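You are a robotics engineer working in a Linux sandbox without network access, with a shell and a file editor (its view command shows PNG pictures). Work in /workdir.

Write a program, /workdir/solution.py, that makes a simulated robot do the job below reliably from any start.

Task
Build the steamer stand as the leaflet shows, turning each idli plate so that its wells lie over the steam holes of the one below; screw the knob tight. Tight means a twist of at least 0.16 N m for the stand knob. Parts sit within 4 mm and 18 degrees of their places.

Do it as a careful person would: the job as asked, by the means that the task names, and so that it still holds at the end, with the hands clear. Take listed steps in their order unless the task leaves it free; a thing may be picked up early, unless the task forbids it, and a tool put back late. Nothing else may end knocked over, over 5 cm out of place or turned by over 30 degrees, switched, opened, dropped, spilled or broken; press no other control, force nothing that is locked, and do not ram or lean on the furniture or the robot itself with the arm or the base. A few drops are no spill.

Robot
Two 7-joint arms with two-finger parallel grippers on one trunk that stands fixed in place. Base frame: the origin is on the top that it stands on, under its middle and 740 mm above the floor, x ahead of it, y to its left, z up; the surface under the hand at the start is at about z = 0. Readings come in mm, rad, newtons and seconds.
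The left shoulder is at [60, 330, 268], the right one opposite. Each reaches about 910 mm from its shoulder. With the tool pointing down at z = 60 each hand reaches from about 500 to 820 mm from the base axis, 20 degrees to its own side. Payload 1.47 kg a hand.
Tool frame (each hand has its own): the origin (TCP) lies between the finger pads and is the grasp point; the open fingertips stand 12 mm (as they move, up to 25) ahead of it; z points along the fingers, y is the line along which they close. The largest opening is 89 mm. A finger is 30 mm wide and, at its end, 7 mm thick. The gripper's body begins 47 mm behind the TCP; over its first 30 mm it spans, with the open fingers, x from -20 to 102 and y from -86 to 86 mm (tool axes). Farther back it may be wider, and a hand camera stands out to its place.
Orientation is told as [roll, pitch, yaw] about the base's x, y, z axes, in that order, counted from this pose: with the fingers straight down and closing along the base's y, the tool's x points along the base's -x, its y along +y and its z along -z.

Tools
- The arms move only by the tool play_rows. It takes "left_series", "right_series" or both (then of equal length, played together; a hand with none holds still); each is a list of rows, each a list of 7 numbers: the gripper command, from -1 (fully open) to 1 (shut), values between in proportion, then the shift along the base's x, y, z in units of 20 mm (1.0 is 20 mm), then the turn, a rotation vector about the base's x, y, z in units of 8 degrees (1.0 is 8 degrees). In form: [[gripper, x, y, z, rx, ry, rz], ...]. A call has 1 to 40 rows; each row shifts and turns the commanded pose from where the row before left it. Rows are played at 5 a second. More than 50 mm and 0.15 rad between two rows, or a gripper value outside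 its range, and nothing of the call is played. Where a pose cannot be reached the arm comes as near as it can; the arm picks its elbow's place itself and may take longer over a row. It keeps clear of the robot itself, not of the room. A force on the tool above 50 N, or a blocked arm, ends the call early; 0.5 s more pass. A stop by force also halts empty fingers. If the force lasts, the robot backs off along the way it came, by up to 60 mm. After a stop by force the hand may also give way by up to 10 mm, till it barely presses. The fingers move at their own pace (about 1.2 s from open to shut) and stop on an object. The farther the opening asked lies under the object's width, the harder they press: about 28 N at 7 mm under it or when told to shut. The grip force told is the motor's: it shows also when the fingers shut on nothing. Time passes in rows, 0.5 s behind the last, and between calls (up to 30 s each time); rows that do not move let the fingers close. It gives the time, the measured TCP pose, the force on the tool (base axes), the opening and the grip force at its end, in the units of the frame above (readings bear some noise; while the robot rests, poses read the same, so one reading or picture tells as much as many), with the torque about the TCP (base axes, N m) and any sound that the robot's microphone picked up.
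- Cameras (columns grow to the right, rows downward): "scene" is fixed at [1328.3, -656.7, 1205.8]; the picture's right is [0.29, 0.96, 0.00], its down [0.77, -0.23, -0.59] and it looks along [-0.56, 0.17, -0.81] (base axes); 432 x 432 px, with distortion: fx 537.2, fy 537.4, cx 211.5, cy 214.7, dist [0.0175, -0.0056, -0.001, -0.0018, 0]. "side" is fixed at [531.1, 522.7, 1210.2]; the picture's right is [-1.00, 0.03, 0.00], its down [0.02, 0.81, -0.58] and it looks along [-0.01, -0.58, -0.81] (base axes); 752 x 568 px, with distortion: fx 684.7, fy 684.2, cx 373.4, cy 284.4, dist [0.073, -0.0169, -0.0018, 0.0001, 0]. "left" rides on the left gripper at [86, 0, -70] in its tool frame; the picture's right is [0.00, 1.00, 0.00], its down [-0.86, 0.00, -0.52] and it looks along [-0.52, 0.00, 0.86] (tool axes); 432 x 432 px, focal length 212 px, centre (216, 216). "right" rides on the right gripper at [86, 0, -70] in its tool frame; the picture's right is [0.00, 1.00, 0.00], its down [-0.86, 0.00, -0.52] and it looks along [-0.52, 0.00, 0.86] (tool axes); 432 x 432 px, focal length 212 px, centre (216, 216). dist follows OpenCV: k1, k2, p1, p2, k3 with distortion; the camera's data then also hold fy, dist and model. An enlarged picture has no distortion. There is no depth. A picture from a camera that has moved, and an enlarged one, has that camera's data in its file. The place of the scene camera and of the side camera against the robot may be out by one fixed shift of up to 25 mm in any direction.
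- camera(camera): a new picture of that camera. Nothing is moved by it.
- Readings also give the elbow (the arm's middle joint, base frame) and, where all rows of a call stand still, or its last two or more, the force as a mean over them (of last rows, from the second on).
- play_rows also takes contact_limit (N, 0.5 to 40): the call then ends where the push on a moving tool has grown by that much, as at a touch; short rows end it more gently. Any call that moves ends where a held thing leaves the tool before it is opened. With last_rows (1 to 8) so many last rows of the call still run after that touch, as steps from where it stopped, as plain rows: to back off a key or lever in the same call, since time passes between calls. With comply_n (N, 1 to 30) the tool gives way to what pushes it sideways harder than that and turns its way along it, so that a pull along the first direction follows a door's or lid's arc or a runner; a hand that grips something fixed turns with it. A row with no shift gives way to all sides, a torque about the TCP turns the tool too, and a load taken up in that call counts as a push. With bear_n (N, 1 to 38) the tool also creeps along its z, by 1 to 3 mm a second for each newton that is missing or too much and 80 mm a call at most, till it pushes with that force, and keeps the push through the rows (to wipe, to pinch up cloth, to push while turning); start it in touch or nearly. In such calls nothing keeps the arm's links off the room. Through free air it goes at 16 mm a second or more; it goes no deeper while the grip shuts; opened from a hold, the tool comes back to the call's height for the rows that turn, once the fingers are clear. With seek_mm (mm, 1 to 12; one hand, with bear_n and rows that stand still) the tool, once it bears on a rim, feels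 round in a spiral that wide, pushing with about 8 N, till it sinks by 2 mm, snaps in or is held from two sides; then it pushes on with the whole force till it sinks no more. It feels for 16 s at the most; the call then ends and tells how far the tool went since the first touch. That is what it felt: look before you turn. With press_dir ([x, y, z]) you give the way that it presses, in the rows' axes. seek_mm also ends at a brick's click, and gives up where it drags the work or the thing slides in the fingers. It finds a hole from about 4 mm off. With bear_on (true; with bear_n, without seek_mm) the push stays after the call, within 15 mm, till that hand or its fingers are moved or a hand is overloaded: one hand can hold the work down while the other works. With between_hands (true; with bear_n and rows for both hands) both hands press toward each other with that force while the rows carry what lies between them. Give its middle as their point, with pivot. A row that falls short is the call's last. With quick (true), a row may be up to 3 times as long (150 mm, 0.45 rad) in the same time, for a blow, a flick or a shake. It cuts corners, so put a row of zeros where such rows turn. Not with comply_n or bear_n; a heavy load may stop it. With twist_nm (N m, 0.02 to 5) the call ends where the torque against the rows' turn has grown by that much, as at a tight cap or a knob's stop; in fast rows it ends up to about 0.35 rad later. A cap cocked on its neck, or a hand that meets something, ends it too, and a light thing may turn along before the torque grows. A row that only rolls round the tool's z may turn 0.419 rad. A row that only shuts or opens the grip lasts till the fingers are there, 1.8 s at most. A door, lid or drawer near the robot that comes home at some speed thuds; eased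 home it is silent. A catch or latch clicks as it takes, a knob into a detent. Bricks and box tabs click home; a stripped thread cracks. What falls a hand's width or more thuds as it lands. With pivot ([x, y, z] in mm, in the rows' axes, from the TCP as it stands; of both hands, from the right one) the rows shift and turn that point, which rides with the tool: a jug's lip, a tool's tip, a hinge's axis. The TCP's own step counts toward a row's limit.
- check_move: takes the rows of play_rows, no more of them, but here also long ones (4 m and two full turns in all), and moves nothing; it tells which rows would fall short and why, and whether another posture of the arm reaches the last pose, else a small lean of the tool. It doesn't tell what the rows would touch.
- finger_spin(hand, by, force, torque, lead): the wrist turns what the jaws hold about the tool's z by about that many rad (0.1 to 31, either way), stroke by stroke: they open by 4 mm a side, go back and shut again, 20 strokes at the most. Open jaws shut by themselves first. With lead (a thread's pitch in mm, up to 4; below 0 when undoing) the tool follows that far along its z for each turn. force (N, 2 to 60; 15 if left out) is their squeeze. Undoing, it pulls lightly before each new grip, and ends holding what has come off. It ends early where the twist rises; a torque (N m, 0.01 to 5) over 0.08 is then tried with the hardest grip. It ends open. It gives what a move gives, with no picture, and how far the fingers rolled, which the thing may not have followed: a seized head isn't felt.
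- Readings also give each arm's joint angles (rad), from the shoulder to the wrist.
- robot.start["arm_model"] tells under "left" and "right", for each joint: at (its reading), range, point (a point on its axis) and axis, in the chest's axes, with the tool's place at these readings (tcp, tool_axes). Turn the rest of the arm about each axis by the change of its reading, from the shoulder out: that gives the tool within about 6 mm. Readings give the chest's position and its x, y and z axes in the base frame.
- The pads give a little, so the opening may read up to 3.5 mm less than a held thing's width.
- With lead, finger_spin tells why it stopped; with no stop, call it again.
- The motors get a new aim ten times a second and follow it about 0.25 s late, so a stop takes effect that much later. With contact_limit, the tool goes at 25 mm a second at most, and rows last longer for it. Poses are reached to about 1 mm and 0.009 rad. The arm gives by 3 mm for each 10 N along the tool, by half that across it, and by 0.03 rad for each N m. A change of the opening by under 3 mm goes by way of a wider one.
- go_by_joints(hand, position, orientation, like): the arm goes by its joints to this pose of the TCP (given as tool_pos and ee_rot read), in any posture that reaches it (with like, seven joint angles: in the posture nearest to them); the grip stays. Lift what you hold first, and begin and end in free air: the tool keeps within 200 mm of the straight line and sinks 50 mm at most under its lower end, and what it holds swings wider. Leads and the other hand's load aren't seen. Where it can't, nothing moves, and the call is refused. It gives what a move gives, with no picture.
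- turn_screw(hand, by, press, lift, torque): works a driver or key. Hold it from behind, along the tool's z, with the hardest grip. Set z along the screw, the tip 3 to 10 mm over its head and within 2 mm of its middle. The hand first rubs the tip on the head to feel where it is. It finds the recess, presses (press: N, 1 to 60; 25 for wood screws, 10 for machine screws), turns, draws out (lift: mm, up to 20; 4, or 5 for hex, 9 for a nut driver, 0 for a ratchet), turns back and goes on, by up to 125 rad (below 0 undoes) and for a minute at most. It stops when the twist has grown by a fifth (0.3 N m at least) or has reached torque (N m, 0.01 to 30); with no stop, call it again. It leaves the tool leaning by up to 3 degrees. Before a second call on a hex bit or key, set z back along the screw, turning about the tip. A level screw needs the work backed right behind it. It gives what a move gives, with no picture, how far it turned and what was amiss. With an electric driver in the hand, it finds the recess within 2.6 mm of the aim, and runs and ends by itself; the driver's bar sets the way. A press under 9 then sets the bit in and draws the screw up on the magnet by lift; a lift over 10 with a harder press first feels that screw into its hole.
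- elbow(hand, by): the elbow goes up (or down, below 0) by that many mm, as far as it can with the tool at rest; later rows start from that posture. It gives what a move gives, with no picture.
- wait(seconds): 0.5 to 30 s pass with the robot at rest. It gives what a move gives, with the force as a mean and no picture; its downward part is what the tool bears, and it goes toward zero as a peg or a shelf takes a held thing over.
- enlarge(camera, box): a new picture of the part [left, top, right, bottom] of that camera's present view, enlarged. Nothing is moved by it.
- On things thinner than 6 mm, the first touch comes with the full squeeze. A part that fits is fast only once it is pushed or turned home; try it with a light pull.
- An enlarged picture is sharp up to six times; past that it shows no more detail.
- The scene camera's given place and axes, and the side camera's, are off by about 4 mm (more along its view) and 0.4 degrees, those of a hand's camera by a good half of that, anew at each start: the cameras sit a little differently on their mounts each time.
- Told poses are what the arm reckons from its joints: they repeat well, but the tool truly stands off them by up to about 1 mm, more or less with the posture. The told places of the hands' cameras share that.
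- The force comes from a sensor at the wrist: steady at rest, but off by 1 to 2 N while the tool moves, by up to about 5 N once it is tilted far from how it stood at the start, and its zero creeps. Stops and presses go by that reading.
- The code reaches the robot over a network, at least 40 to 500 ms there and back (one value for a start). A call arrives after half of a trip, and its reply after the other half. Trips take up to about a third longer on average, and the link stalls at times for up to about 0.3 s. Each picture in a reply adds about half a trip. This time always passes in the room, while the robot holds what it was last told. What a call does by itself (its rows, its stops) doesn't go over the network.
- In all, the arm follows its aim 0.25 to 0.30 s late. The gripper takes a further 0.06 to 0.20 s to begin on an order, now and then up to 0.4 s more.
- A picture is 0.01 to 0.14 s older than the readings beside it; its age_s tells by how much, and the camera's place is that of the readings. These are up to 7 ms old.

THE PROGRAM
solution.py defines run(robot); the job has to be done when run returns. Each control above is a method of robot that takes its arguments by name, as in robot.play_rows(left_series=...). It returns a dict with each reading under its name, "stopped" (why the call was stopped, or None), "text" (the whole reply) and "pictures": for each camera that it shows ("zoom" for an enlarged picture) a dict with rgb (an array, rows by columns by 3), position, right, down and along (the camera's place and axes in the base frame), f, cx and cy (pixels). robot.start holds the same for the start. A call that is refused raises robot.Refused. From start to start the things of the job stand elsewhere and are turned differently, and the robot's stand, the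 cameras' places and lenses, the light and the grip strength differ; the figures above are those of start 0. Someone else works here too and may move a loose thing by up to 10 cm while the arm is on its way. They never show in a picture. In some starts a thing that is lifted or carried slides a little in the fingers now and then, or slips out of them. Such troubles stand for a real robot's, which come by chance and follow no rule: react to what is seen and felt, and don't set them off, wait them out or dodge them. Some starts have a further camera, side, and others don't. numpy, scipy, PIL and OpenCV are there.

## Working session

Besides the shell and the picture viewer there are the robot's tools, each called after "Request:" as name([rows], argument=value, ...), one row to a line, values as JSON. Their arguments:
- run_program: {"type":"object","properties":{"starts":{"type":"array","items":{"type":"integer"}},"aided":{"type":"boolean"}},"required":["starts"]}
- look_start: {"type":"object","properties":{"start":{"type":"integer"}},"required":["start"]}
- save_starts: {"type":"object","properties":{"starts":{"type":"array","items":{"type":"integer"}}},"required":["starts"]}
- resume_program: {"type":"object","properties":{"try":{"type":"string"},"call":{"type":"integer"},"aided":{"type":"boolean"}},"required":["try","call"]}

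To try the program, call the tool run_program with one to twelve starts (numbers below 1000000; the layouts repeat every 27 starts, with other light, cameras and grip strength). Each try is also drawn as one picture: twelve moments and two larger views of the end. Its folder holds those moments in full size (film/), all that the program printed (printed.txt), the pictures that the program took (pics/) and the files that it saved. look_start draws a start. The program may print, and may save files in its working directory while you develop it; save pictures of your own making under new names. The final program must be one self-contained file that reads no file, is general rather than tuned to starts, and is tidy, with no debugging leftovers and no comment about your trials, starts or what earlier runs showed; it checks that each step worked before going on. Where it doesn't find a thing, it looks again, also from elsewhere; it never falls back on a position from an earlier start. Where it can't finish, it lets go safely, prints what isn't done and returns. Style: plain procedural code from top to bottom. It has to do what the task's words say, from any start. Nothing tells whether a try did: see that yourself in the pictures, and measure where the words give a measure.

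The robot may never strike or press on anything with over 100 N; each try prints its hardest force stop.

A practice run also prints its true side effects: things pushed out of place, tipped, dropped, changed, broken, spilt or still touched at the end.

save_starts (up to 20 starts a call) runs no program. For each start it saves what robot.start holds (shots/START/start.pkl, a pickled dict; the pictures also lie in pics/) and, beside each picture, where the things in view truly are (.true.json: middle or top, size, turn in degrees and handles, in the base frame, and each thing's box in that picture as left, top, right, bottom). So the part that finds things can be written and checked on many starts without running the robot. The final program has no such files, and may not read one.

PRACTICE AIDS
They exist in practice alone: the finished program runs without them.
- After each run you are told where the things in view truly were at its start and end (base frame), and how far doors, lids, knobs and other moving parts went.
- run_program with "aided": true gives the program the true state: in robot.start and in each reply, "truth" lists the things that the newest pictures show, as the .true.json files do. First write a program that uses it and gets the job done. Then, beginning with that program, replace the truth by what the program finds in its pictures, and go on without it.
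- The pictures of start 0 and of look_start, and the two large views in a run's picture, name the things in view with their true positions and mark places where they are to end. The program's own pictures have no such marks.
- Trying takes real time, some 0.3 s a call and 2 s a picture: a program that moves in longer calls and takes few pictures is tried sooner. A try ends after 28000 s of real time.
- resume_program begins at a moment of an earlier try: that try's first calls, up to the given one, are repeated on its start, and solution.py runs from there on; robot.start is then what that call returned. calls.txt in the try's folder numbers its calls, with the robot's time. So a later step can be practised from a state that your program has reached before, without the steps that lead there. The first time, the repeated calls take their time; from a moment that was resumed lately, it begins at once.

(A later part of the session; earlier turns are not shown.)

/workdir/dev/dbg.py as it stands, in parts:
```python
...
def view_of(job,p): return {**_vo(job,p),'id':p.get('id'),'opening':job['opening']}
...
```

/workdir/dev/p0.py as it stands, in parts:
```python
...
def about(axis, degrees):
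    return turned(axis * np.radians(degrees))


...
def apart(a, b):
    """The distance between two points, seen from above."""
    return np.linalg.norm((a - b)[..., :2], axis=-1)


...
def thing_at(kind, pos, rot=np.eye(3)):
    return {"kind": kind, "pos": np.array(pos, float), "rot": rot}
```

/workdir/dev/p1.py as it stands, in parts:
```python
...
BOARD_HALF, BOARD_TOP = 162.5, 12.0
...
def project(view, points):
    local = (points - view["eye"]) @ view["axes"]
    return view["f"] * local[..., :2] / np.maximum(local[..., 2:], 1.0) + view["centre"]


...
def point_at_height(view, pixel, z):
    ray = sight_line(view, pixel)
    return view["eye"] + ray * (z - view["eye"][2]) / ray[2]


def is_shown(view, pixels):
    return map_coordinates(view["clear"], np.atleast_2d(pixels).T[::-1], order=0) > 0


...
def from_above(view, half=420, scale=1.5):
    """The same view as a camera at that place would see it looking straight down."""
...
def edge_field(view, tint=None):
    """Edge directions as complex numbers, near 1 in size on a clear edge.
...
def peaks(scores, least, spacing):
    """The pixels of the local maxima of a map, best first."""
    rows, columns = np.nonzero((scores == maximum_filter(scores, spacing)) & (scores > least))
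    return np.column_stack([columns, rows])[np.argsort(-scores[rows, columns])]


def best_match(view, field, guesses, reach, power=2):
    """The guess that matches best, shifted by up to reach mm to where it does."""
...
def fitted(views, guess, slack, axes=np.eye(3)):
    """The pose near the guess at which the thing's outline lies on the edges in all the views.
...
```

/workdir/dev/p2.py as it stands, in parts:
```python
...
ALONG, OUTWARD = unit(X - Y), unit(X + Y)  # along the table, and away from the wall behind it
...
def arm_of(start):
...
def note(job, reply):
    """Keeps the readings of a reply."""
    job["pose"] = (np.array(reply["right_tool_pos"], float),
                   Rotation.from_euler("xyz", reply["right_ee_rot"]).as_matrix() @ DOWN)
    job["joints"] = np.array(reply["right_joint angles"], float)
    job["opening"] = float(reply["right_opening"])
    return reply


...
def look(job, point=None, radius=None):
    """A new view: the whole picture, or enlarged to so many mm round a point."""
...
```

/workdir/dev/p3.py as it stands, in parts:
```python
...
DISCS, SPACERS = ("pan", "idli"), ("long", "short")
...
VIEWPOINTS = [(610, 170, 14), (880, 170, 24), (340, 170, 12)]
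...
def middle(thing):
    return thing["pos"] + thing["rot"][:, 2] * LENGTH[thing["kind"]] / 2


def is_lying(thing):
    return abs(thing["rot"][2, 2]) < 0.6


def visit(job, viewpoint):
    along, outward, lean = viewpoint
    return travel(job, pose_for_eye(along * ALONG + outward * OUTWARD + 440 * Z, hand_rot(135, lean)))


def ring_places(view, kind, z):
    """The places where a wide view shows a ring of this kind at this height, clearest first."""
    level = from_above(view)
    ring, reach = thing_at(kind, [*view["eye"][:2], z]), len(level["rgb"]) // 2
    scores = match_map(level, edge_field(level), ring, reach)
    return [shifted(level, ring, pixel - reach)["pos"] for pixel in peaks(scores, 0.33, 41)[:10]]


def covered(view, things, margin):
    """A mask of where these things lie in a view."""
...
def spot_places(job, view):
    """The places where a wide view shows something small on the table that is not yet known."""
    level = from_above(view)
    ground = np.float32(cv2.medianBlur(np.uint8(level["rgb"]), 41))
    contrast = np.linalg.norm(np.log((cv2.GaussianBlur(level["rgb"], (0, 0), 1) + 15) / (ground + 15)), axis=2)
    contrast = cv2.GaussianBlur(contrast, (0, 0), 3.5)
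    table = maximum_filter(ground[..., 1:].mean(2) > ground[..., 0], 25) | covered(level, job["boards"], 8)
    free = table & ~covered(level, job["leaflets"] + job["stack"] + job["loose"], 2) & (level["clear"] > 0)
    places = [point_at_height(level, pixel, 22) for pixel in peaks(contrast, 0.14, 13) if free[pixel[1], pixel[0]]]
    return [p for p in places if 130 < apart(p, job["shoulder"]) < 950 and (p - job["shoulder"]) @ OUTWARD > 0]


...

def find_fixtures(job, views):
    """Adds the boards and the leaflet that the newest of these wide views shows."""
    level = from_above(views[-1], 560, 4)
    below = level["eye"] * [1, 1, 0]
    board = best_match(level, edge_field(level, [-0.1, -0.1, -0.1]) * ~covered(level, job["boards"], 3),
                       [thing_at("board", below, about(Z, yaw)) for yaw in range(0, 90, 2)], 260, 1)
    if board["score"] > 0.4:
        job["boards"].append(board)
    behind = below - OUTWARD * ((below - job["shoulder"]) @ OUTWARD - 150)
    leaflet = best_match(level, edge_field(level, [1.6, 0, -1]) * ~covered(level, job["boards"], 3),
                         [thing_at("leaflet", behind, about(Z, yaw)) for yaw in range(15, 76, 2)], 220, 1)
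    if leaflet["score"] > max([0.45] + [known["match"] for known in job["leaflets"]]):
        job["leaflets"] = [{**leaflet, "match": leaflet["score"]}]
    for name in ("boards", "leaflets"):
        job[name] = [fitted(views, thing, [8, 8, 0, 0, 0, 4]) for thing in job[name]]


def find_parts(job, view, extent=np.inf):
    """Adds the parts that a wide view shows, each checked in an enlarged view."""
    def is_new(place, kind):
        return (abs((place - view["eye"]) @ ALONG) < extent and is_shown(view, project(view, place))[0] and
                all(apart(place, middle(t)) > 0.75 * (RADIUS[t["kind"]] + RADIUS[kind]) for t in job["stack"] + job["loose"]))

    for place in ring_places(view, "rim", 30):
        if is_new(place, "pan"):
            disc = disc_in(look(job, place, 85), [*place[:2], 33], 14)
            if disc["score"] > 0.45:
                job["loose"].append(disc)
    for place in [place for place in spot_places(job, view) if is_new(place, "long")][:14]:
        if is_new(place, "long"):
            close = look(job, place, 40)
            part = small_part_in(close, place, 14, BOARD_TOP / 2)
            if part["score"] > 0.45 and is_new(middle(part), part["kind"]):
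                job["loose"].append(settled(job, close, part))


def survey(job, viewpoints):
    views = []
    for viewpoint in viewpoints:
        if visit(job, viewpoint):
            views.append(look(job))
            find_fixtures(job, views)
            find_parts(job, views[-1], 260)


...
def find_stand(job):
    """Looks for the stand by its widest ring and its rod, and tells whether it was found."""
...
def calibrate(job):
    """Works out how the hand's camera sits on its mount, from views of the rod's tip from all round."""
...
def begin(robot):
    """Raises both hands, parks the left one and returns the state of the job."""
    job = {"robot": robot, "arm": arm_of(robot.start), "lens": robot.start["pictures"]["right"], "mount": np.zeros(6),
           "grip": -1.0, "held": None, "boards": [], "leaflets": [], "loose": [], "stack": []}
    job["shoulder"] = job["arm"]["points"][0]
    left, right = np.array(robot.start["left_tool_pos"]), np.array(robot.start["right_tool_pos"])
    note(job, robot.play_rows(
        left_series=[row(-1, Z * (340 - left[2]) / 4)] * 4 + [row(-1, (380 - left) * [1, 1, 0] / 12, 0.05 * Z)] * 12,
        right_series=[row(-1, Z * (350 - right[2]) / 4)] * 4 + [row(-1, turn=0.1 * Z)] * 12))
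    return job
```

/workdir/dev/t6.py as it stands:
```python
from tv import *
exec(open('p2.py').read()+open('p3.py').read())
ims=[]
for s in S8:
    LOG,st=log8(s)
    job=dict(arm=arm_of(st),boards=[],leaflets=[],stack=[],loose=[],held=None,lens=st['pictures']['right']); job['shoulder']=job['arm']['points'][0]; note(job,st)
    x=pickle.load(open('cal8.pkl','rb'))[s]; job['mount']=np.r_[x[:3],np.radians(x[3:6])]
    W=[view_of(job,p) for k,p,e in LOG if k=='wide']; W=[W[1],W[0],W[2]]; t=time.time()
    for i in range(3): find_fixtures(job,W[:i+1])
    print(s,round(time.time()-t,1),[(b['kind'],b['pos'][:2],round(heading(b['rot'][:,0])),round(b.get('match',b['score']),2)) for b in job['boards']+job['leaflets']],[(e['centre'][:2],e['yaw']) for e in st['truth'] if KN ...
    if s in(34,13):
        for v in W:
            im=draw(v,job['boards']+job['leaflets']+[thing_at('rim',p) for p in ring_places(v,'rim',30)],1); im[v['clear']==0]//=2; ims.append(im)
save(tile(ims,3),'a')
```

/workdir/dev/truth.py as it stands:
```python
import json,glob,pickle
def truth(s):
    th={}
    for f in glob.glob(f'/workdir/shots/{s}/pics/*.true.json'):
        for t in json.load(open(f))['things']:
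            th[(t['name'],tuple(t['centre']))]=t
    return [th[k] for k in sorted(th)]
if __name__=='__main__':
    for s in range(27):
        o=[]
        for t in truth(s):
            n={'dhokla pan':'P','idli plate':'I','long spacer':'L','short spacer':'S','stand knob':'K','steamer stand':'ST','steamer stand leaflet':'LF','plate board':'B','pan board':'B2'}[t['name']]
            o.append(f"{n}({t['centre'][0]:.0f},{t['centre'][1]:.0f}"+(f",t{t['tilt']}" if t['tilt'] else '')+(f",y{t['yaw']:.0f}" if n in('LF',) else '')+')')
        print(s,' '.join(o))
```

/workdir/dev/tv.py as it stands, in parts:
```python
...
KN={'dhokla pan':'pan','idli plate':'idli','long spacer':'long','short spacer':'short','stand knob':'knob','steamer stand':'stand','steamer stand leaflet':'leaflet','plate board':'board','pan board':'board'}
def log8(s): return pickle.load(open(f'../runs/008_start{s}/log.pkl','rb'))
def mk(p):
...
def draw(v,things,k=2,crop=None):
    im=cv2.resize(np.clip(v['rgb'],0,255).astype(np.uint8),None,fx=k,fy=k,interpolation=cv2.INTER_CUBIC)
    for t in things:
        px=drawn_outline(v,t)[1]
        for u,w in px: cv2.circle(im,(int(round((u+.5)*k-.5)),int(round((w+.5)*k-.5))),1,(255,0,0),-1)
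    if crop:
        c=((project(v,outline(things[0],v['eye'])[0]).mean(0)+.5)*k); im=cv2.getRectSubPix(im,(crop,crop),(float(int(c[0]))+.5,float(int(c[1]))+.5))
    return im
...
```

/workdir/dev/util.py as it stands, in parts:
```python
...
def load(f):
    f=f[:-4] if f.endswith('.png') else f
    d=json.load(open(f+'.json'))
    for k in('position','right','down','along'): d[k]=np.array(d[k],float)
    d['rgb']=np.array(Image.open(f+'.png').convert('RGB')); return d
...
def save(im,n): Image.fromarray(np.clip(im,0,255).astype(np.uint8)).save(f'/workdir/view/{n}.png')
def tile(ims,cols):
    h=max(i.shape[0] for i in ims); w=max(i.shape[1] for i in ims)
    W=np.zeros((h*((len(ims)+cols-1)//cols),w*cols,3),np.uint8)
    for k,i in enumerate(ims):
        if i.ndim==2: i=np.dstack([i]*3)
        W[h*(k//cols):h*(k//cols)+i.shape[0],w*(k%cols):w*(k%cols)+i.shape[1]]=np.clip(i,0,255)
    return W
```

```bash
cd /workdir/dev && python - <<'E'
s=open('p3.py').read()
a=s.index('def find_fixtures'); b=s.index('def find_parts')
s=s[:a]+'''def find_fixtures(job, views):
    """Finds the boards, which are darker than the table, and the leaflet, which is warmer."""
    levels = [from_above(view, 560, 4) for view in views]
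    boards = [best_match(level, edge_field(level, [-0.15] * 3),
                         [thing_at("board", level["eye"] * [1, 1, 0], about(Z, yaw)) for yaw in range(0, 90, 2)], 240, 1)
              for level in levels]
    for board in sorted(boards, key=lambda thing: -thing["score"]):
        if board["score"] > 0.28 and all(apart(board["pos"], other["pos"]) > 2 * BOARD_HALF for other in job["boards"]):
            job["boards"].append(board)
    leaflets = []
    for level in levels:
        behind = level["eye"] * [1, 1, 0] - OUTWARD * ((level["eye"] - job["shoulder"]) @ OUTWARD - 150)
        leaflets.append(best_match(level, edge_field(level, [0.8, 0, -0.5]) * ~covered(level, job["boards"], 3),
                                   [thing_at("leaflet", behind, about(Z, yaw)) for yaw in range(15, 76, 2)], 220, 1))
    leaflet = max(leaflets, key=lambda thing: thing["score"])
    job["leaflets"] = [leaflet] if leaflet["score"] > 0.35 else []


def refit_fixtures(job, views):
    for name in ("boards", "leaflets"):
        job[name] = [fitted(views, thing, [8, 8, 0, 0, 0, 3]) for thing in job[name]]


'''+s[b:]
s=s.replace('''def survey(job, viewpoints):
    views = []
    for viewpoint in viewpoints:
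        if visit(job, viewpoint):
            views.append(look(job))
            find_fixtures(job, views)
''','''def survey(job, viewpoints):
    views = []
    for viewpoint in viewpoints:
        if visit(job, viewpoint):
            views.append(look(job))
            refit_fixtures(job, views)
''')
s=s.replace('''        return (abs((place - view["eye"]) @ ALONG) < extent and is_shown(view, project(view, place))[0] and
''','''        return (abs((place - view["eye"]) @ ALONG) < extent and is_shown(open_view, project(view, place))[0] and
                130 < apart(place, job["shoulder"]) < 980 and (place - job["shoulder"]) @ OUTWARD > 0 and
''').replace('''    for place in ring_places(view, "rim", 30):
        if is_new''','''    open_view = {"clear": view["clear"] * ~covered(view, job["leaflets"], 0)}
    for place in ring_places(view, "rim", 30):
        if is_new''').replace('''    places = [point_at_height(level, pixel, 22) for pixel in peaks(contrast, 0.14, 13) if free[pixel[1], pixel[0]]]
    return [p for p in places if 130 < apart(p, job["shoulder"]) < 950 and (p - job["shoulder"]) @ OUTWARD > 0]
''','''    return [point_at_height(level, pixel, 22) for pixel in peaks(contrast, 0.1, 13) if free[pixel[1], pixel[0]]]
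''').replace("peaks(scores, 0.33, 41)[:10]","peaks(scores, 0.33, 41)")
open('p3.py','w').write(s)
s=open('t6.py').read()
s=s.replace("for i in range(3): find_fixtures(job,W[:i+1])","find_fixtures(job,W); print([round(b['score'],2) for b in job['boards']+job['leaflets']],end=' '); refit_fixtures(job,W)").replace(",[(e['centre'][:2],e['yaw']) for e in st['truth'] if KN[e['name']] in('board','leaflet')]","")
open('t6.py','w').write(s)
E
python t6.py | sed 's/np.float64//g; s/array//g'
cat > e6.py <<'E'

def run(robot):
    job = begin(robot)
    find_fixtures(job, [look(job) for viewpoint in VIEWPOINTS[::-1] if visit(job, viewpoint)])
    print(find_stand(job), calibrate(job))
    survey(job, VIEWPOINTS)
    print(len(job['boards']), len(job['leaflets']), ''.join(sorted(t['kind'][0] for t in job['loose'])))
E
cat p0.py p1.py p2.py p3.py e6.py dbg.py > ../solution.py
```

```text
[0.61, 0.45, 0.64] 27 0.7 [('board', ([ 340.63, -176.1 ]), 45, (0.73)), ('board', ([ 718.3 , -535.87]), 45, (0.68)), ('leaflet', ([ 361.8 , -568.97]), 33, (0.95))]
[0.65, 0.45, 0.79] 29 0.7 [('board', ([341.86, -87.  ]), 45, (0.73)), ('board', ([ 719.12, -461.29]), 45, (0.61)), ('leaflet', ([ 338.95, -463.01]), 53, (0.91))]
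[0.56, 0.39, 0.63] 30 0.7 [('board', ([ 332.13, -155.52]), 43, (0.78)), ('board', ([ 707.76, -545.  ]), 47, (0.74)), ('leaflet', ([ 370.81, -569.04]), 45, (0.96))]
[0.54, 0.42, 0.75] 33 0.7 [('board', ([ 330.65, -163.22]), 43, (0.66)), ('board', ([ 723.71, -528.29]), 45, (0.46)), ('leaflet', ([ 350.18, -503.33]), 42, (0.95))]
[0.52, 0.39, 0.76] 34 0.7 [('board', ([ 341.82, -159.55]), 45, (0.77)), ('board', ([ 705.12, -554.29]), 40, (0.71)), ('leaflet', ([ 329.96, -519.47]), 41, (0.86))]
[0.67, 0.43, 0.65] 35 0.7 [('board', ([ 303.02, -126.82]), 44, (0.78)), ('board', ([ 644.33, -482.06]), 47, (0.42)), ('leaflet', ([ 375.29, -562.24]), 41, (0.96))]
[0.48, 0.37, 0.63] 12 0.7 [('board', ([ 323.19, -158.34]), 45, (0.78)), ('board', ([ 715.29, -535.55]), 46, (0.65)), ('leaflet', ([ 363.78, -548.79]), 43, (0.9))]
[0.46, 0.41, 0.66] 13 0.7 [('board', ([ 343.06, -160.96]), 45, (0.71)), ('board', ([ 723.38, -529.5 ]), 47, (0.61)), ('leaflet', ([ 354.95, -548.11]), 57, (0.83))]
[0.53, 0.36, 0.71] 19 0.8 [('board', ([351.89, -84.53]), 46, (0.67)), ('board', ([ 718.58, -464.5 ]), 45, (0.67)), ('leaflet', ([ 378.61, -488.54]), 37, (0.94))]
[0.6, 0.4, 0.7] 21 0.7 [('board', ([375.62, -43.35]), 46, (0.79)), ('board', ([ 752.9, -410.9]), 48, (0.63)), ('leaflet', ([ 419.19, -446.09]), 52, (0.92))]
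```

Request:
run_program(starts=[56,58,59,60,61,62,64,66,73,68,75,78], aided=true)

```text
start 56: the program ran to its end; ended at 95 s after 76 calls; force stops 0; side effects: none; picture: runs/009_start56/film.png
truly, at the start (base frame, mm): steamer stand middle [535.0, -268.0, 107.0], turned 66.0 degrees; dhokla pan middle [871.0, -468.0, 23.0], turned 132.0 degrees; short spacer middle [626.0, -172.0, 7.0], turned 178.0 degrees; dhokla pan middle [723.0, -652.0, 23.0], turned -173.0 degrees; long spacer middle [433.0, -351.0, 13.0], turned -80.0 degrees; idli plate middle [627.0, -443.0, 24.0], turned -39.0 degrees; long spacer middle [734.0, -390.0, 25.0], turned 37.0 degrees; idli plate middle [361.0, -180.0, 24.0], turned 134.0 degrees; long spacer middle [586.0, -127.0, 13.0], turned -95.0 degrees; idli plate middle [143.0, -112.0, 22.0], turned -45.0 degrees; long spacer middle [562.0, -32.0, 8.0], turned -44.0 degrees; idli plate middle [267.0, 23.0, 24.0], turned 42.0 degrees; short spacer middle [239.0, -228.0, 7.0], turned -131.0 degrees; stand knob middle [471.0, -411.0, 13.0], turned -89.0 degrees; plate board middle [343.0, -88.0, 6.0], turned 135.0 degrees; steamer stand leaflet middle [282.0, -540.0, 133.0], turned 143.0 degrees
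truly, at the end (base frame, mm): steamer stand middle [535.0, -268.0, 107.0], turned 66.0 degrees; dhokla pan middle [871.0, -468.0, 23.0], turned 132.0 degrees; short spacer middle [626.0, -172.0, 7.0], turned 178.0 degrees; dhokla pan middle [723.0, -652.0, 23.0], turned -173.0 degrees; long spacer middle [433.0, -351.0, 13.0], turned -80.0 degrees; idli plate middle [627.0, -443.0, 24.0], turned -39.0 degrees; long spacer middle [734.0, -390.0, 25.0], turned 37.0 degrees; idli plate middle [361.0, -180.0, 24.0], turned 134.0 degrees; long spacer middle [586.0, -127.0, 13.0], turned -95.0 degrees; idli plate middle [143.0, -112.0, 22.0], turned -45.0 degrees; long spacer middle [562.0, -32.0, 8.0], turned -44.0 degrees; idli plate middle [267.0, 23.0, 24.0], turned 42.0 degrees; short spacer middle [239.0, -228.0, 7.0], turned -131.0 degrees; stand knob middle [471.0, -411.0, 13.0], turned -89.0 degrees; plate board middle [343.0, -88.0, 6.0], turned 135.0 degrees
True True
2 1 iiiikllllppss
clock 81.1 calls 76 cpu 15

start 58: the program ran to its end; ended at 64 s after 79 calls; force stops 0; side effects: none; picture: runs/009_start58/film.png
truly, at the start (base frame, mm): steamer stand middle [520.0, -286.0, 107.0], turned 135.0 degrees; dhokla pan middle [824.0, -451.0, 23.0], turned 40.0 degrees; short spacer middle [497.0, -397.0, 7.0], turned 65.0 degrees; dhokla pan middle [701.0, -657.0, 23.0], turned -106.0 degrees; long spacer middle [641.0, -281.0, 8.0], turned 49.0 degrees; idli plate middle [590.0, -478.0, 24.0], turned 146.0 degrees; long spacer middle [425.0, -354.0, 13.0], turned -155.0 degrees; idli plate middle [332.0, -239.0, 24.0], turned 63.0 degrees; long spacer middle [641.0, -342.0, 25.0], turned 3.0 degrees; idli plate middle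 [223.0, -88.0, 24.0], turned -130.0 degrees; long spacer middle [553.0, -151.0, 8.0], turned 51.0 degrees; idli plate middle [343.0, 32.0, 24.0], turned 160.0 degrees; short spacer middle [527.0, -81.0, 19.0], turned -4.0 degrees; stand knob middle [429.0, -89.0, 25.0], turned 125.0 degrees; steamer stand leaflet middle [301.0, -530.0, 133.0], turned 134.0 degrees; plate board middle [343.0, -88.0, 6.0], turned 135.0 degrees
truly, at the end (base frame, mm): steamer stand middle [520.0, -286.0, 107.0], turned 135.0 degrees; dhokla pan middle [824.0, -451.0, 23.0], turned 40.0 degrees; short spacer middle [497.0, -397.0, 7.0], turned 65.0 degrees; dhokla pan middle [701.0, -657.0, 23.0], turned -106.0 degrees; long spacer middle [641.0, -281.0, 8.0], turned 49.0 degrees; idli plate middle [590.0, -478.0, 24.0], turned 146.0 degrees; long spacer middle [425.0, -354.0, 13.0], turned -155.0 degrees; idli plate middle [332.0, -239.0, 24.0], turned 63.0 degrees; long spacer middle [641.0, -342.0, 25.0], turned 3.0 degrees; idli plate middle [223.0, -88.0, 24.0], turned -130.0 degrees; long spacer middle [553.0, -151.0, 8.0], turned 51.0 degrees; idli plate middle [343.0, 32.0, 24.0], turned 160.0 degrees; short spacer middle [527.0, -81.0, 19.0], turned -4.0 degrees; stand knob middle [429.0, -89.0, 25.0], turned 125.0 degrees; plate board middle [343.0, -88.0, 6.0], turned 135.0 degrees
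True True
2 1 iiiikllppss
clock 56.6 calls 79 cpu 16

start 59: the program ran to its end; ended at 80 s after 69 calls; force stops 0; side effects: none; picture: runs/009_start59/film.png
truly, at the start (base frame, mm): steamer stand middle [485.0, -334.0, 107.0], turned 131.0 degrees; dhokla pan middle [843.0, -555.0, 23.0], turned -46.0 degrees; short spacer middle [618.0, -295.0, 7.0], turned -2.0 degrees; dhokla pan middle [714.0, -706.0, 23.0], turned 110.0 degrees; long spacer middle [735.0, -412.0, 25.0], turned -21.0 degrees; idli plate middle [588.0, -533.0, 24.0], turned 145.0 degrees; long spacer middle [442.0, -460.0, 13.0], turned 93.0 degrees; idli plate middle [364.0, -229.0, 24.0], turned -127.0 degrees; long spacer middle [547.0, -214.0, 13.0], turned 115.0 degrees; idli plate middle [136.0, -171.0, 22.0], turned 65.0 degrees; long spacer middle [509.0, -51.0, 8.0], turned 134.0 degrees; idli plate middle [293.0, -9.0, 24.0], turned 56.0 degrees; short spacer middle [371.0, -89.0, 19.0], turned 162.0 degrees; stand knob middle [638.0, -411.0, 25.0], turned 98.0 degrees; steamer stand leaflet middle [343.0, -657.0, 133.0], turned 131.0 degrees; plate board middle [328.0, -142.0, 6.0], turned 135.0 degrees
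truly, at the end (base frame, mm): steamer stand middle [485.0, -334.0, 107.0], turned 131.0 degrees; dhokla pan middle [843.0, -555.0, 23.0], turned -46.0 degrees; short spacer middle [618.0, -295.0, 7.0], turned -2.0 degrees; dhokla pan middle [714.0, -706.0, 23.0], turned 110.0 degrees; long spacer middle [735.0, -412.0, 25.0], turned -21.0 degrees; idli plate middle [588.0, -533.0, 24.0], turned 145.0 degrees; long spacer middle [442.0, -460.0, 13.0], turned 93.0 degrees; idli plate middle [364.0, -229.0, 24.0], turned -127.0 degrees; long spacer middle [547.0, -214.0, 13.0], turned 115.0 degrees; idli plate middle [136.0, -171.0, 22.0], turned 65.0 degrees; long spacer middle [509.0, -51.0, 8.0], turned 134.0 degrees; idli plate middle [293.0, -9.0, 24.0], turned 56.0 degrees; short spacer middle [371.0, -89.0, 19.0], turned 162.0 degrees; stand knob middle [638.0, -411.0, 25.0], turned 98.0 degrees; plate board middle [328.0, -142.0, 6.0], turned 135.0 degrees
True True
2 1 iiiiklllllpps
clock 68.1 calls 69 cpu 13

start 60: the program ran to its end; ended at 58 s after 67 calls; force stops 0; side effects: none; picture: runs/009_start60/film.png
truly, at the start (base frame, mm): steamer stand middle [610.0, -264.0, 107.0], turned -39.0 degrees; dhokla pan middle [880.0, -544.0, 23.0], turned 178.0 degrees; short spacer middle [728.0, -570.0, 19.0], turned 96.0 degrees; dhokla pan middle [664.0, -727.0, 21.0], turned 63.0 degrees; long spacer middle [826.0, -379.0, 13.0], turned -68.0 degrees; idli plate middle [560.0, -525.0, 24.0], turned 173.0 degrees; long spacer middle [682.0, -305.0, 8.0], turned 44.0 degrees; idli plate middle [391.0, -302.0, 24.0], turned -135.0 degrees; long spacer middle [468.0, -380.0, 13.0], turned -123.0 degrees; idli plate middle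 [183.0, -149.0, 24.0], turned 135.0 degrees; long spacer middle [221.0, -275.0, 25.0], turned 34.0 degrees; idli plate middle [278.0, 17.0, 22.0], turned -123.0 degrees; short spacer middle [518.0, -131.0, 19.0], turned 90.0 degrees; stand knob middle [378.0, -447.0, 13.0], turned -59.0 degrees; steamer stand leaflet middle [282.0, -567.0, 133.0], turned 132.0 degrees; plate board middle [331.0, -164.0, 6.0], turned 132.0 degrees
truly, at the end (base frame, mm): steamer stand middle [610.0, -264.0, 107.0], turned -39.0 degrees; dhokla pan middle [880.0, -544.0, 23.0], turned 178.0 degrees; short spacer middle [728.0, -570.0, 19.0], turned 96.0 degrees; dhokla pan middle [664.0, -727.0, 21.0], turned 63.0 degrees; long spacer middle [826.0, -379.0, 13.0], turned -68.0 degrees; idli plate middle [560.0, -525.0, 24.0], turned 173.0 degrees; long spacer middle [682.0, -305.0, 8.0], turned 44.0 degrees; idli plate middle [391.0, -302.0, 24.0], turned -135.0 degrees; long spacer middle [468.0, -380.0, 13.0], turned -123.0 degrees; idli plate middle [183.0, -149.0, 24.0], turned 135.0 degrees; long spacer middle [221.0, -275.0, 25.0], turned 34.0 degrees; idli plate middle [278.0, 17.0, 22.0], turned -123.0 degrees; short spacer middle [518.0, -131.0, 19.0], turned 90.0 degrees; stand knob middle [378.0, -447.0, 13.0], turned -59.0 degrees; plate board middle [331.0, -164.0, 6.0], turned 132.0 degrees
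True True
2 1 iiiiklllllpps
clock 53.8 calls 67 cpu 13

start 61: the program ran to its end; ended at 42 s after 50 calls; force stops 0; side effects: none; picture: runs/009_start61/film.png
truly, at the start (base frame, mm): steamer stand middle [455.0, -425.0, 107.0], turned -49.0 degrees; dhokla pan middle [863.0, -591.0, 23.0], turned 147.0 degrees; short spacer middle [773.0, -400.0, 19.0], turned -171.0 degrees; dhokla pan middle [729.0, -734.0, 23.0], turned -141.0 degrees; long spacer middle [712.0, -466.0, 25.0], turned 123.0 degrees; idli plate middle [585.0, -543.0, 24.0], turned 140.0 degrees; long spacer middle [627.0, -310.0, 13.0], turned 136.0 degrees; idli plate middle [343.0, -279.0, 24.0], turned -175.0 degrees; long spacer middle [610.0, -338.0, 13.0], turned 48.0 degrees; idli plate middle [223.0, -159.0, 24.0], turned -130.0 degrees; long spacer middle [612.0, -230.0, 13.0], turned 51.0 degrees; idli plate middle [368.0, -18.0, 24.0], turned 29.0 degrees; short spacer middle [694.0, -248.0, 7.0], turned -46.0 degrees; stand knob middle [561.0, -201.0, 17.0], turned 46.0 degrees; steamer stand leaflet middle [259.0, -580.0, 133.0], turned 131.0 degrees; plate board middle [343.0, -159.0, 6.0], turned 135.0 degrees
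truly, at the end (base frame, mm): steamer stand middle [455.0, -425.0, 107.0], turned -49.0 degrees; dhokla pan middle [863.0, -591.0, 23.0], turned 147.0 degrees; short spacer middle [773.0, -400.0, 19.0], turned -171.0 degrees; dhokla pan middle [729.0, -734.0, 23.0], turned -141.0 degrees; long spacer middle [712.0, -466.0, 25.0], turned 123.0 degrees; idli plate middle [585.0, -543.0, 24.0], turned 140.0 degrees; long spacer middle [627.0, -310.0, 13.0], turned 136.0 degrees; idli plate middle [343.0, -279.0, 24.0], turned -175.0 degrees; long spacer middle [610.0, -338.0, 13.0], turned 48.0 degrees; idli plate middle [223.0, -159.0, 24.0], turned -130.0 degrees; long spacer middle [612.0, -230.0, 13.0], turned 51.0 degrees; idli plate middle [368.0, -18.0, 24.0], turned 29.0 degrees; short spacer middle [694.0, -248.0, 7.0], turned -46.0 degrees; stand knob middle [561.0, -201.0, 17.0], turned 46.0 degrees; plate board middle [343.0, -159.0, 6.0], turned 135.0 degrees
True False
2 1 iiiikllls
clock 36.1 calls 50 cpu 10

start 62: the program ran to its end; ended at 75 s after 71 calls; force stops 0; side effects: none; picture: runs/009_start62/film.png
truly, at the start (base frame, mm): steamer stand middle [403.0, -416.0, 107.0], turned -40.0 degrees; dhokla pan middle [842.0, -570.0, 22.0], turned -122.0 degrees; short spacer middle [595.0, -194.0, 7.0], turned -119.0 degrees; dhokla pan middle [651.0, -677.0, 23.0], turned -143.0 degrees; long spacer middle [636.0, -278.0, 8.0], turned 15.0 degrees; idli plate middle [551.0, -510.0, 24.0], turned 147.0 degrees; long spacer middle [494.0, -222.0, 13.0], turned -78.0 degrees; idli plate middle [302.0, -247.0, 24.0], turned -176.0 degrees; long spacer middle [738.0, -305.0, 13.0], turned 42.0 degrees; idli plate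 middle [185.0, -124.0, 24.0], turned -131.0 degrees; long spacer middle [450.0, -274.0, 13.0], turned -43.0 degrees; idli plate middle [308.0, -7.0, 24.0], turned 159.0 degrees; short spacer middle [458.0, -97.0, 19.0], turned -102.0 degrees; stand knob middle [607.0, -372.0, 25.0], turned 174.0 degrees; steamer stand leaflet middle [304.0, -624.0, 133.0], turned 131.0 degrees; plate board middle [305.0, -127.0, 6.0], turned 134.0 degrees
truly, at the end (base frame, mm): steamer stand middle [403.0, -416.0, 107.0], turned -40.0 degrees; dhokla pan middle [842.0, -570.0, 22.0], turned -122.0 degrees; short spacer middle [595.0, -194.0, 7.0], turned -119.0 degrees; dhokla pan middle [651.0, -677.0, 23.0], turned -143.0 degrees; long spacer middle [636.0, -278.0, 8.0], turned 15.0 degrees; idli plate middle [551.0, -510.0, 24.0], turned 147.0 degrees; long spacer middle [494.0, -222.0, 13.0], turned -78.0 degrees; idli plate middle [302.0, -247.0, 24.0], turned -176.0 degrees; long spacer middle [738.0, -305.0, 13.0], turned 42.0 degrees; idli plate middle [185.0, -124.0, 24.0], turned -131.0 degrees; long spacer middle [450.0, -274.0, 13.0], turned -43.0 degrees; idli plate middle [308.0, -7.0, 24.0], turned 159.0 degrees; short spacer middle [458.0, -97.0, 19.0], turned -102.0 degrees; stand knob middle [607.0, -372.0, 25.0], turned 174.0 degrees; plate board middle [305.0, -127.0, 6.0], turned 134.0 degrees
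True True
2 1 iiiikllllppss
clock 65.7 calls 71 cpu 14

start 64: the program ran to its end; ended at 66 s after 75 calls; force stops 0; side effects: none; picture: runs/009_start64/film.png
truly, at the start (base frame, mm): steamer stand middle [550.0, -265.0, 107.0], turned 139.0 degrees; dhokla pan middle [863.0, -444.0, 23.0], turned 12.0 degrees; short spacer middle [731.0, -260.0, 19.0], turned -86.0 degrees; dhokla pan middle [727.0, -625.0, 23.0], turned 59.0 degrees; long spacer middle [643.0, -167.0, 13.0], turned 124.0 degrees; idli plate middle [568.0, -486.0, 24.0], turned 135.0 degrees; long spacer middle [533.0, -100.0, 25.0], turned -63.0 degrees; idli plate middle [347.0, -233.0, 24.0], turned 143.0 degrees; long spacer middle [582.0, -159.0, 13.0], turned -91.0 degrees; idli plate middle [227.0, -86.0, 24.0], turned -130.0 degrees; long spacer middle [525.0, 14.0, 8.0], turned 144.0 degrees; idli plate middle [387.0, 33.0, 24.0], turned 139.0 degrees; short spacer middle [490.0, -120.0, 19.0], turned -77.0 degrees; stand knob middle [489.0, -396.0, 13.0], turned -34.0 degrees; steamer stand leaflet middle [335.0, -566.0, 133.0], turned 143.0 degrees; plate board middle [348.0, -86.0, 6.0], turned 135.0 degrees
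truly, at the end (base frame, mm): steamer stand middle [550.0, -265.0, 107.0], turned 139.0 degrees; dhokla pan middle [863.0, -444.0, 23.0], turned 12.0 degrees; short spacer middle [731.0, -260.0, 19.0], turned -86.0 degrees; dhokla pan middle [727.0, -625.0, 23.0], turned 59.0 degrees; long spacer middle [643.0, -167.0, 13.0], turned 124.0 degrees; idli plate middle [568.0, -486.0, 24.0], turned 135.0 degrees; long spacer middle [533.0, -100.0, 25.0], turned -63.0 degrees; idli plate middle [347.0, -233.0, 24.0], turned 143.0 degrees; long spacer middle [582.0, -159.0, 13.0], turned -91.0 degrees; idli plate middle [227.0, -86.0, 24.0], turned -130.0 degrees; long spacer middle [525.0, 14.0, 8.0], turned 144.0 degrees; idli plate middle [387.0, 33.0, 24.0], turned 139.0 degrees; short spacer middle [490.0, -120.0, 19.0], turned -77.0 degrees; stand knob middle [489.0, -396.0, 13.0], turned -34.0 degrees; plate board middle [348.0, -86.0, 6.0], turned 135.0 degrees
True True
2 1 iiiikllllppss
clock 59.6 calls 75 cpu 15

start 66: the program ran to its end; ended at 60 s after 69 calls; force stops 0; side effects: none; picture: runs/009_start66/film.png
truly, at the start (base frame, mm): steamer stand middle [515.0, -373.0, 107.0], turned 133.0 degrees; dhokla pan middle [873.0, -545.0, 23.0], turned -101.0 degrees; short spacer middle [787.0, -347.0, 8.0], turned 120.0 degrees; dhokla pan middle [722.0, -684.0, 23.0], turned -129.0 degrees; long spacer middle [689.0, -429.0, 25.0], turned 37.0 degrees; idli plate middle [607.0, -519.0, 24.0], turned -118.0 degrees; long spacer middle [507.0, -198.0, 25.0], turned -44.0 degrees; idli plate middle [336.0, -278.0, 24.0], turned -136.0 degrees; long spacer middle [671.0, -210.0, 13.0], turned 158.0 degrees; idli plate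 middle [133.0, -174.0, 24.0], turned 161.0 degrees; long spacer middle [416.0, -415.0, 13.0], turned 69.0 degrees; idli plate middle [317.0, 27.0, 24.0], turned -113.0 degrees; short spacer middle [653.0, -288.0, 7.0], turned 126.0 degrees; stand knob middle [383.0, -123.0, 25.0], turned -39.0 degrees; steamer stand leaflet middle [296.0, -610.0, 133.0], turned 133.0 degrees; plate board middle [324.0, -157.0, 6.0], turned 135.0 degrees
truly, at the end (base frame, mm): steamer stand middle [515.0, -373.0, 107.0], turned 133.0 degrees; dhokla pan middle [873.0, -545.0, 23.0], turned -101.0 degrees; short spacer middle [787.0, -347.0, 8.0], turned 120.0 degrees; dhokla pan middle [722.0, -684.0, 23.0], turned -129.0 degrees; long spacer middle [689.0, -429.0, 25.0], turned 37.0 degrees; idli plate middle [607.0, -519.0, 24.0], turned -118.0 degrees; long spacer middle [507.0, -198.0, 25.0], turned -44.0 degrees; idli plate middle [336.0, -278.0, 24.0], turned -136.0 degrees; long spacer middle [671.0, -210.0, 13.0], turned 158.0 degrees; idli plate middle [133.0, -174.0, 24.0], turned 161.0 degrees; long spacer middle [416.0, -415.0, 13.0], turned 69.0 degrees; idli plate middle [317.0, 27.0, 24.0], turned -113.0 degrees; short spacer middle [653.0, -288.0, 7.0], turned 126.0 degrees; stand knob middle [383.0, -123.0, 25.0], turned -39.0 degrees; plate board middle [324.0, -157.0, 6.0], turned 135.0 degrees
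True True
2 1 iiiiklllppss
clock 55.5 calls 69 cpu 14

start 73: the program ran to its end; ended at 99 s after 74 calls; force stops 0; side effects: none; picture: runs/009_start73/film.png
truly, at the start (base frame, mm): steamer stand middle [487.0, -337.0, 107.0], turned 45.0 degrees; dhokla pan middle [880.0, -443.0, 23.0], turned -120.0 degrees; short spacer middle [763.0, -256.0, 8.0], turned -42.0 degrees; dhokla pan middle [765.0, -605.0, 23.0], turned -135.0 degrees; long spacer middle [749.0, -405.0, 25.0], turned -24.0 degrees; idli plate middle [583.0, -481.0, 24.0], turned -30.0 degrees; long spacer middle [441.0, -424.0, 13.0], turned 47.0 degrees; idli plate middle [348.0, -224.0, 24.0], turned -144.0 degrees; long spacer middle [720.0, -318.0, 25.0], turned -119.0 degrees; idli plate middle [151.0, -147.0, 19.0], turned -45.0 degrees; long spacer middle [473.0, -48.0, 25.0], turned -167.0 degrees; idli plate middle [398.0, 45.0, 24.0], turned 39.0 degrees; short spacer middle [634.0, -112.0, 7.0], turned -53.0 degrees; stand knob middle [589.0, -210.0, 13.0], turned -51.0 degrees; steamer stand leaflet middle [303.0, -545.0, 133.0], turned 128.0 degrees; plate board middle [352.0, -83.0, 6.0], turned 136.0 degrees
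truly, at the end (base frame, mm): steamer stand middle [487.0, -337.0, 107.0], turned 45.0 degrees; dhokla pan middle [880.0, -443.0, 23.0], turned -120.0 degrees; short spacer middle [763.0, -256.0, 8.0], turned -42.0 degrees; dhokla pan middle [765.0, -605.0, 23.0], turned -135.0 degrees; long spacer middle [749.0, -405.0, 25.0], turned -24.0 degrees; idli plate middle [583.0, -481.0, 24.0], turned -30.0 degrees; long spacer middle [441.0, -424.0, 13.0], turned 47.0 degrees; idli plate middle [348.0, -224.0, 24.0], turned -144.0 degrees; long spacer middle [720.0, -318.0, 25.0], turned -119.0 degrees; idli plate middle [151.0, -147.0, 19.0], turned -45.0 degrees; long spacer middle [473.0, -48.0, 25.0], turned -167.0 degrees; idli plate middle [398.0, 45.0, 24.0], turned 39.0 degrees; short spacer middle [634.0, -112.0, 7.0], turned -53.0 degrees; stand knob middle [589.0, -210.0, 13.0], turned -51.0 degrees; plate board middle [352.0, -83.0, 6.0], turned 136.0 degrees
True True
2 1 iiikllllppss
clock 82.7 calls 74 cpu 14

start 68: the program ran to its end; ended at 92 s after 71 calls; force stops 0; side effects: none; picture: runs/009_start68/film.png
truly, at the start (base frame, mm): steamer stand middle [472.0, -335.0, 107.0], turned 49.0 degrees; dhokla pan middle [898.0, -533.0, 21.0], turned -48.0 degrees; short spacer middle [559.0, -170.0, 7.0], turned 167.0 degrees; dhokla pan middle [700.0, -677.0, 23.0], turned 169.0 degrees; long spacer middle [383.0, -432.0, 13.0], turned 2.0 degrees; idli plate middle [567.0, -498.0, 24.0], turned 146.0 degrees; long spacer middle [525.0, -255.0, 13.0], turned 77.0 degrees; idli plate middle [281.0, -284.0, 24.0], turned -48.0 degrees; long spacer middle [693.0, -328.0, 25.0], turned 159.0 degrees; idli plate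 middle [110.0, -128.0, 24.0], turned -1.0 degrees; long spacer middle [612.0, -313.0, 13.0], turned -94.0 degrees; idli plate middle [328.0, 19.0, 24.0], turned 145.0 degrees; short spacer middle [615.0, -259.0, 7.0], turned -93.0 degrees; stand knob middle [646.0, -197.0, 13.0], turned 126.0 degrees; steamer stand leaflet middle [345.0, -630.0, 133.0], turned 135.0 degrees; plate board middle [291.0, -118.0, 6.0], turned 133.0 degrees
truly, at the end (base frame, mm): steamer stand middle [472.0, -335.0, 107.0], turned 49.0 degrees; dhokla pan middle [898.0, -533.0, 21.0], turned -48.0 degrees; short spacer middle [559.0, -170.0, 7.0], turned 167.0 degrees; dhokla pan middle [700.0, -677.0, 23.0], turned 169.0 degrees; long spacer middle [383.0, -432.0, 13.0], turned 2.0 degrees; idli plate middle [567.0, -498.0, 24.0], turned 146.0 degrees; long spacer middle [525.0, -255.0, 13.0], turned 77.0 degrees; idli plate middle [281.0, -284.0, 24.0], turned -48.0 degrees; long spacer middle [693.0, -328.0, 25.0], turned 159.0 degrees; idli plate middle [110.0, -128.0, 24.0], turned -1.0 degrees; long spacer middle [612.0, -313.0, 13.0], turned -94.0 degrees; idli plate middle [328.0, 19.0, 24.0], turned 145.0 degrees; short spacer middle [615.0, -259.0, 7.0], turned -93.0 degrees; stand knob middle [646.0, -197.0, 13.0], turned 126.0 degrees; plate board middle [291.0, -118.0, 6.0], turned 133.0 degrees
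True True
2 1 iiiikllllppss
clock 81.8 calls 71 cpu 14

start 75: the program ran to its end; ended at 61 s after 73 calls; force stops 0; side effects: none; picture: runs/009_start75/film.png
truly, at the start (base frame, mm): steamer stand middle [555.0, -251.0, 107.0], turned 135.0 degrees; dhokla pan middle [931.0, -401.0, 23.0], turned -40.0 degrees; short spacer middle [687.0, -137.0, 7.0], turned -87.0 degrees; dhokla pan middle [833.0, -576.0, 22.0], turned -154.0 degrees; long spacer middle [754.0, -426.0, 25.0], turned 84.0 degrees; idli plate middle [607.0, -449.0, 24.0], turned 125.0 degrees; long spacer middle [694.0, -183.0, 13.0], turned 118.0 degrees; idli plate middle [378.0, -167.0, 24.0], turned -174.0 degrees; long spacer middle [629.0, -194.0, 13.0], turned 176.0 degrees; idli plate middle [255.0, -49.0, 24.0], turned -129.0 degrees; long spacer middle [646.0, -85.0, 13.0], turned -8.0 degrees; idli plate middle [512.0, -11.0, 24.0], turned -155.0 degrees; short spacer middle [622.0, -140.0, 7.0], turned -5.0 degrees; stand knob middle [704.0, -270.0, 25.0], turned -60.0 degrees; steamer stand leaflet middle [361.0, -524.0, 133.0], turned 142.0 degrees; plate board middle [376.0, -47.0, 6.0], turned 136.0 degrees
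truly, at the end (base frame, mm): steamer stand middle [555.0, -251.0, 107.0], turned 135.0 degrees; dhokla pan middle [931.0, -401.0, 23.0], turned -40.0 degrees; short spacer middle [687.0, -137.0, 7.0], turned -87.0 degrees; dhokla pan middle [833.0, -576.0, 22.0], turned -154.0 degrees; long spacer middle [754.0, -426.0, 25.0], turned 84.0 degrees; idli plate middle [607.0, -449.0, 24.0], turned 125.0 degrees; long spacer middle [694.0, -183.0, 13.0], turned 118.0 degrees; idli plate middle [378.0, -167.0, 24.0], turned -174.0 degrees; long spacer middle [629.0, -194.0, 13.0], turned 176.0 degrees; idli plate middle [255.0, -49.0, 24.0], turned -129.0 degrees; long spacer middle [646.0, -85.0, 13.0], turned -8.0 degrees; idli plate middle [512.0, -11.0, 24.0], turned -155.0 degrees; short spacer middle [622.0, -140.0, 7.0], turned -5.0 degrees; stand knob middle [704.0, -270.0, 25.0], turned -60.0 degrees; plate board middle [376.0, -47.0, 6.0], turned 136.0 degrees
True True
2 1 iiiiklllppss
clock 55.3 calls 73 cpu 14

start 78: the program ran to its end; ended at 88 s after 68 calls; force stops 0; side effects: none; picture: runs/009_start78/film.png
truly, at the start (base frame, mm): steamer stand middle [513.0, -375.0, 107.0], turned 134.0 degrees; dhokla pan middle [863.0, -506.0, 23.0], turned -138.0 degrees; short spacer middle [617.0, -220.0, 7.0], turned -54.0 degrees; dhokla pan middle [739.0, -730.0, 23.0], turned 127.0 degrees; long spacer middle [629.0, -322.0, 13.0], turned 109.0 degrees; idli plate middle [591.0, -525.0, 24.0], turned 136.0 degrees; long spacer middle [650.0, -296.0, 13.0], turned -45.0 degrees; idli plate middle [343.0, -279.0, 24.0], turned -175.0 degrees; long spacer middle [507.0, -221.0, 25.0], turned 62.0 degrees; idli plate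 middle [223.0, -159.0, 24.0], turned -130.0 degrees; long spacer middle [668.0, -392.0, 25.0], turned 68.0 degrees; idli plate middle [349.0, -10.0, 24.0], turned -125.0 degrees; short spacer middle [588.0, -197.0, 7.0], turned -96.0 degrees; stand knob middle [450.0, -503.0, 13.0], turned 41.0 degrees; plate board middle [343.0, -159.0, 6.0], turned 135.0 degrees; steamer stand leaflet middle [324.0, -651.0, 133.0], turned 153.0 degrees
truly, at the end (base frame, mm): steamer stand middle [513.0, -375.0, 107.0], turned 134.0 degrees; dhokla pan middle [863.0, -506.0, 23.0], turned -138.0 degrees; short spacer middle [617.0, -220.0, 7.0], turned -54.0 degrees; dhokla pan middle [739.0, -730.0, 23.0], turned 127.0 degrees; long spacer middle [629.0, -322.0, 13.0], turned 109.0 degrees; idli plate middle [591.0, -525.0, 24.0], turned 136.0 degrees; long spacer middle [650.0, -296.0, 13.0], turned -45.0 degrees; idli plate middle [343.0, -279.0, 24.0], turned -175.0 degrees; long spacer middle [507.0, -221.0, 25.0], turned 62.0 degrees; idli plate middle [223.0, -159.0, 24.0], turned -130.0 degrees; long spacer middle [668.0, -392.0, 25.0], turned 68.0 degrees; idli plate middle [349.0, -10.0, 24.0], turned -125.0 degrees; short spacer middle [588.0, -197.0, 7.0], turned -96.0 degrees; stand knob middle [450.0, -503.0, 13.0], turned 41.0 degrees; plate board middle [343.0, -159.0, 6.0], turned 135.0 degrees
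True True
2 1 iiiikllllppss
clock 75.4 calls 68 cpu 13
```

```bash
cd /workdir/dev
cat > lg.py <<'E'
from tv import *
import glob,os
exec(open('p2.py').read()+open('p3.py').read()+(open('p4.py').read() if os.path.exists('p4.py') else ''))
class Log:
    def __init__(s,d):
        s.dir=d; s.name=d.split('start')[-1]; o=pickle.load(open(d+'/log.pkl','rb')); s.log,s.start,s.end=o['log'],o['start'],o['job']
        s.calls={e['n']:e for e in s.log if e['t']=='call'}
    def fns(s,*names): return [e for e in s.log if e['t']=='fn' and e['name'] in names]
    def job(s,e):
        j=pickle.loads(pickle.dumps(e['job'] if 'job' in e else e)); j.update(arm=arm_of(s.start),lens=s.start['pictures']['right']); return j
    def state(s,n): return s.job([e for e in s.log if 'job' in e and e['n']<=n][-1])
    def pic(s,n):
        p=dict(s.calls[n]['pic']); p['rgb']=cv2.imdecode(p['png'],1); return p
    def view(s,v):
        n=v if isinstance(v,int) else v['id']; j=s.state(n)
        j['opening']=[e['out']['right_opening'] for k,e in s.calls.items() if k<=n and 'right_opening' in e['out']][-1]
        w=view_of(j,s.pic(n)); w['id']=n
        return w if isinstance(v,int) else {**w,**v}
    def truth(s,n=None):
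        T={}
        for k,e in s.calls.items():
            if n is None or k==n:
                for t in e['out'].get('truth') or []: T[(t['name'],tuple(np.round(np.array(t['centre'])/8)))]=t
        return [dict(t,kind=KN[t['name']],c=np.array(t['centre'],float)) for t in T.values()]
def logs(run,only=None): return [Log(d) for d in sorted(glob.glob(f'../runs/{run:03d}_start*'),key=lambda d:int(d.split('start')[-1])) if os.path.exists(d+'/log.pkl') and (not only or int(d.split('start')[-1]) in only)]
def label(im,t): cv2.putText(im,t,(2,11),0,.38,(255,255,0)); return im
def tilt_of(t): return float(np.degrees(np.arccos(np.clip(t['rot'][2,2],-1,1))))
E
cat > t7.py <<'E'
from lg import *
from truth import truth
ims=[];good={};bad=[]
for L in logs(9):
    T=[dict(t,kind=KN[t['name']],c=np.array(t['centre'],float)) for t in truth(int(L.name)%27)]; T=[t for t in T if t['kind'] not in('board','leaflet','stand')]; got=set()
    for e in L.fns('disc_in','small_part_in'):
        v=L.view(e['args'][0]); r=globals()[e['name']](v,*e['args'][1:]); near=np.array(e['args'][1])
        c=[(apart(t['c'],near),i) for i,t in enumerate(T) if (t['kind'] in DISCS)==(e['name']=='disc_in')]; d,i=min(c); t=T[i]
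        txt=f"{L.name} {r['kind']}{'-L'*int(is_lying(r))} {r['score']:.2f}"
        if d<18:
            ok=t['kind']==r['kind'] and abs(tilt_of(r)-t['tilt'])<5 and apart(middle(r),t['c'])<7; got.add(i)
            if ok: good.setdefault(t['kind']+'-L'*(t['tilt']>0),[]).append(r['score'])
            if not ok or r['score']<.5: ims.append(label(cv2.resize(draw(v,[r],1,200 if e['name']!='disc_in' else 432),(200,200)),txt+' ?'+t['kind']))
        else:
            bad.append((round(float(r['score']),2),r['kind']))
            if r['score']>.42: ims.append(label(cv2.resize(draw(v,[r],1,200 if e['name']!='disc_in' else 432),(200,200)),txt+' none'))
    print(L.name,'never zoomed',[(t['kind'],t['centre']) for i,t in enumerate(T) if i not in got],'travel fails',[e['n'] for e in L.fns('travel') if not e['out']])
for k in good: print(k,len(good[k]),np.sort(good[k])[:6])
print(len(bad),sorted(bad)[::-1][:15])
save(tile(ims,6),'a')
E
python t7.py
```

```text
56 never zoomed [] travel fails []
58 never zoomed [('long', [553.0, -151.0, 8.0])] travel fails []
59 never zoomed [] travel fails []
60 never zoomed [] travel fails [18]
61 never zoomed [('pan', [729.0, -734.0, 23.0]), ('pan', [863.0, -591.0, 23.0]), ('long', [712.0, -466.0, 25.0]), ('short', [773.0, -400.0, 19.0])] travel fails [10, 10, 10, 10, 32]
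62 never zoomed [] travel fails []
64 never zoomed [] travel fails []
66 never zoomed [('long', [417.0, -415.0, 13.0])] travel fails []
68 never zoomed [] travel fails []
73 never zoomed [] travel fails []
75 never zoomed [('long', [629.0, -194.0, 13.0])] travel fails []
78 never zoomed [] travel fails []
idli 44 [0.53 0.61 0.65 0.66 0.68 0.69]
knob 11 [0.55 0.56 0.62 0.62 0.68 0.69]
long 37 [0.57 0.61 0.61 0.62 0.62 0.63]
short 19 [0.72 0.76 0.8  0.81 0.83 0.83]
long-L 6 [0.62 0.62 0.64 0.65 0.67 0.7 ]
pan 18 [0.77 0.77 0.79 0.8  0.81 0.81]
idli-L 4 [0.44 0.5  0.77 0.78]
pan-L 4 [0.8  0.82 0.82 0.82]
knob-L 1 [0.46]
short-L 2 [0.69 0.74]
366 [(0.45, 'long'), (0.43, 'long'), (0.42, 'long'), (0.42, 'long'), (0.42, 'knob'), (0.41, 'long'), (0.41, 'long'), (0.41, 'long'), (0.41, 'long'), (0.41, 'long'), (0.41, 'long'), (0.4, 'long'), (0.4, 'long'), (0.4, 'long'), (0.4, 'knob')]
```

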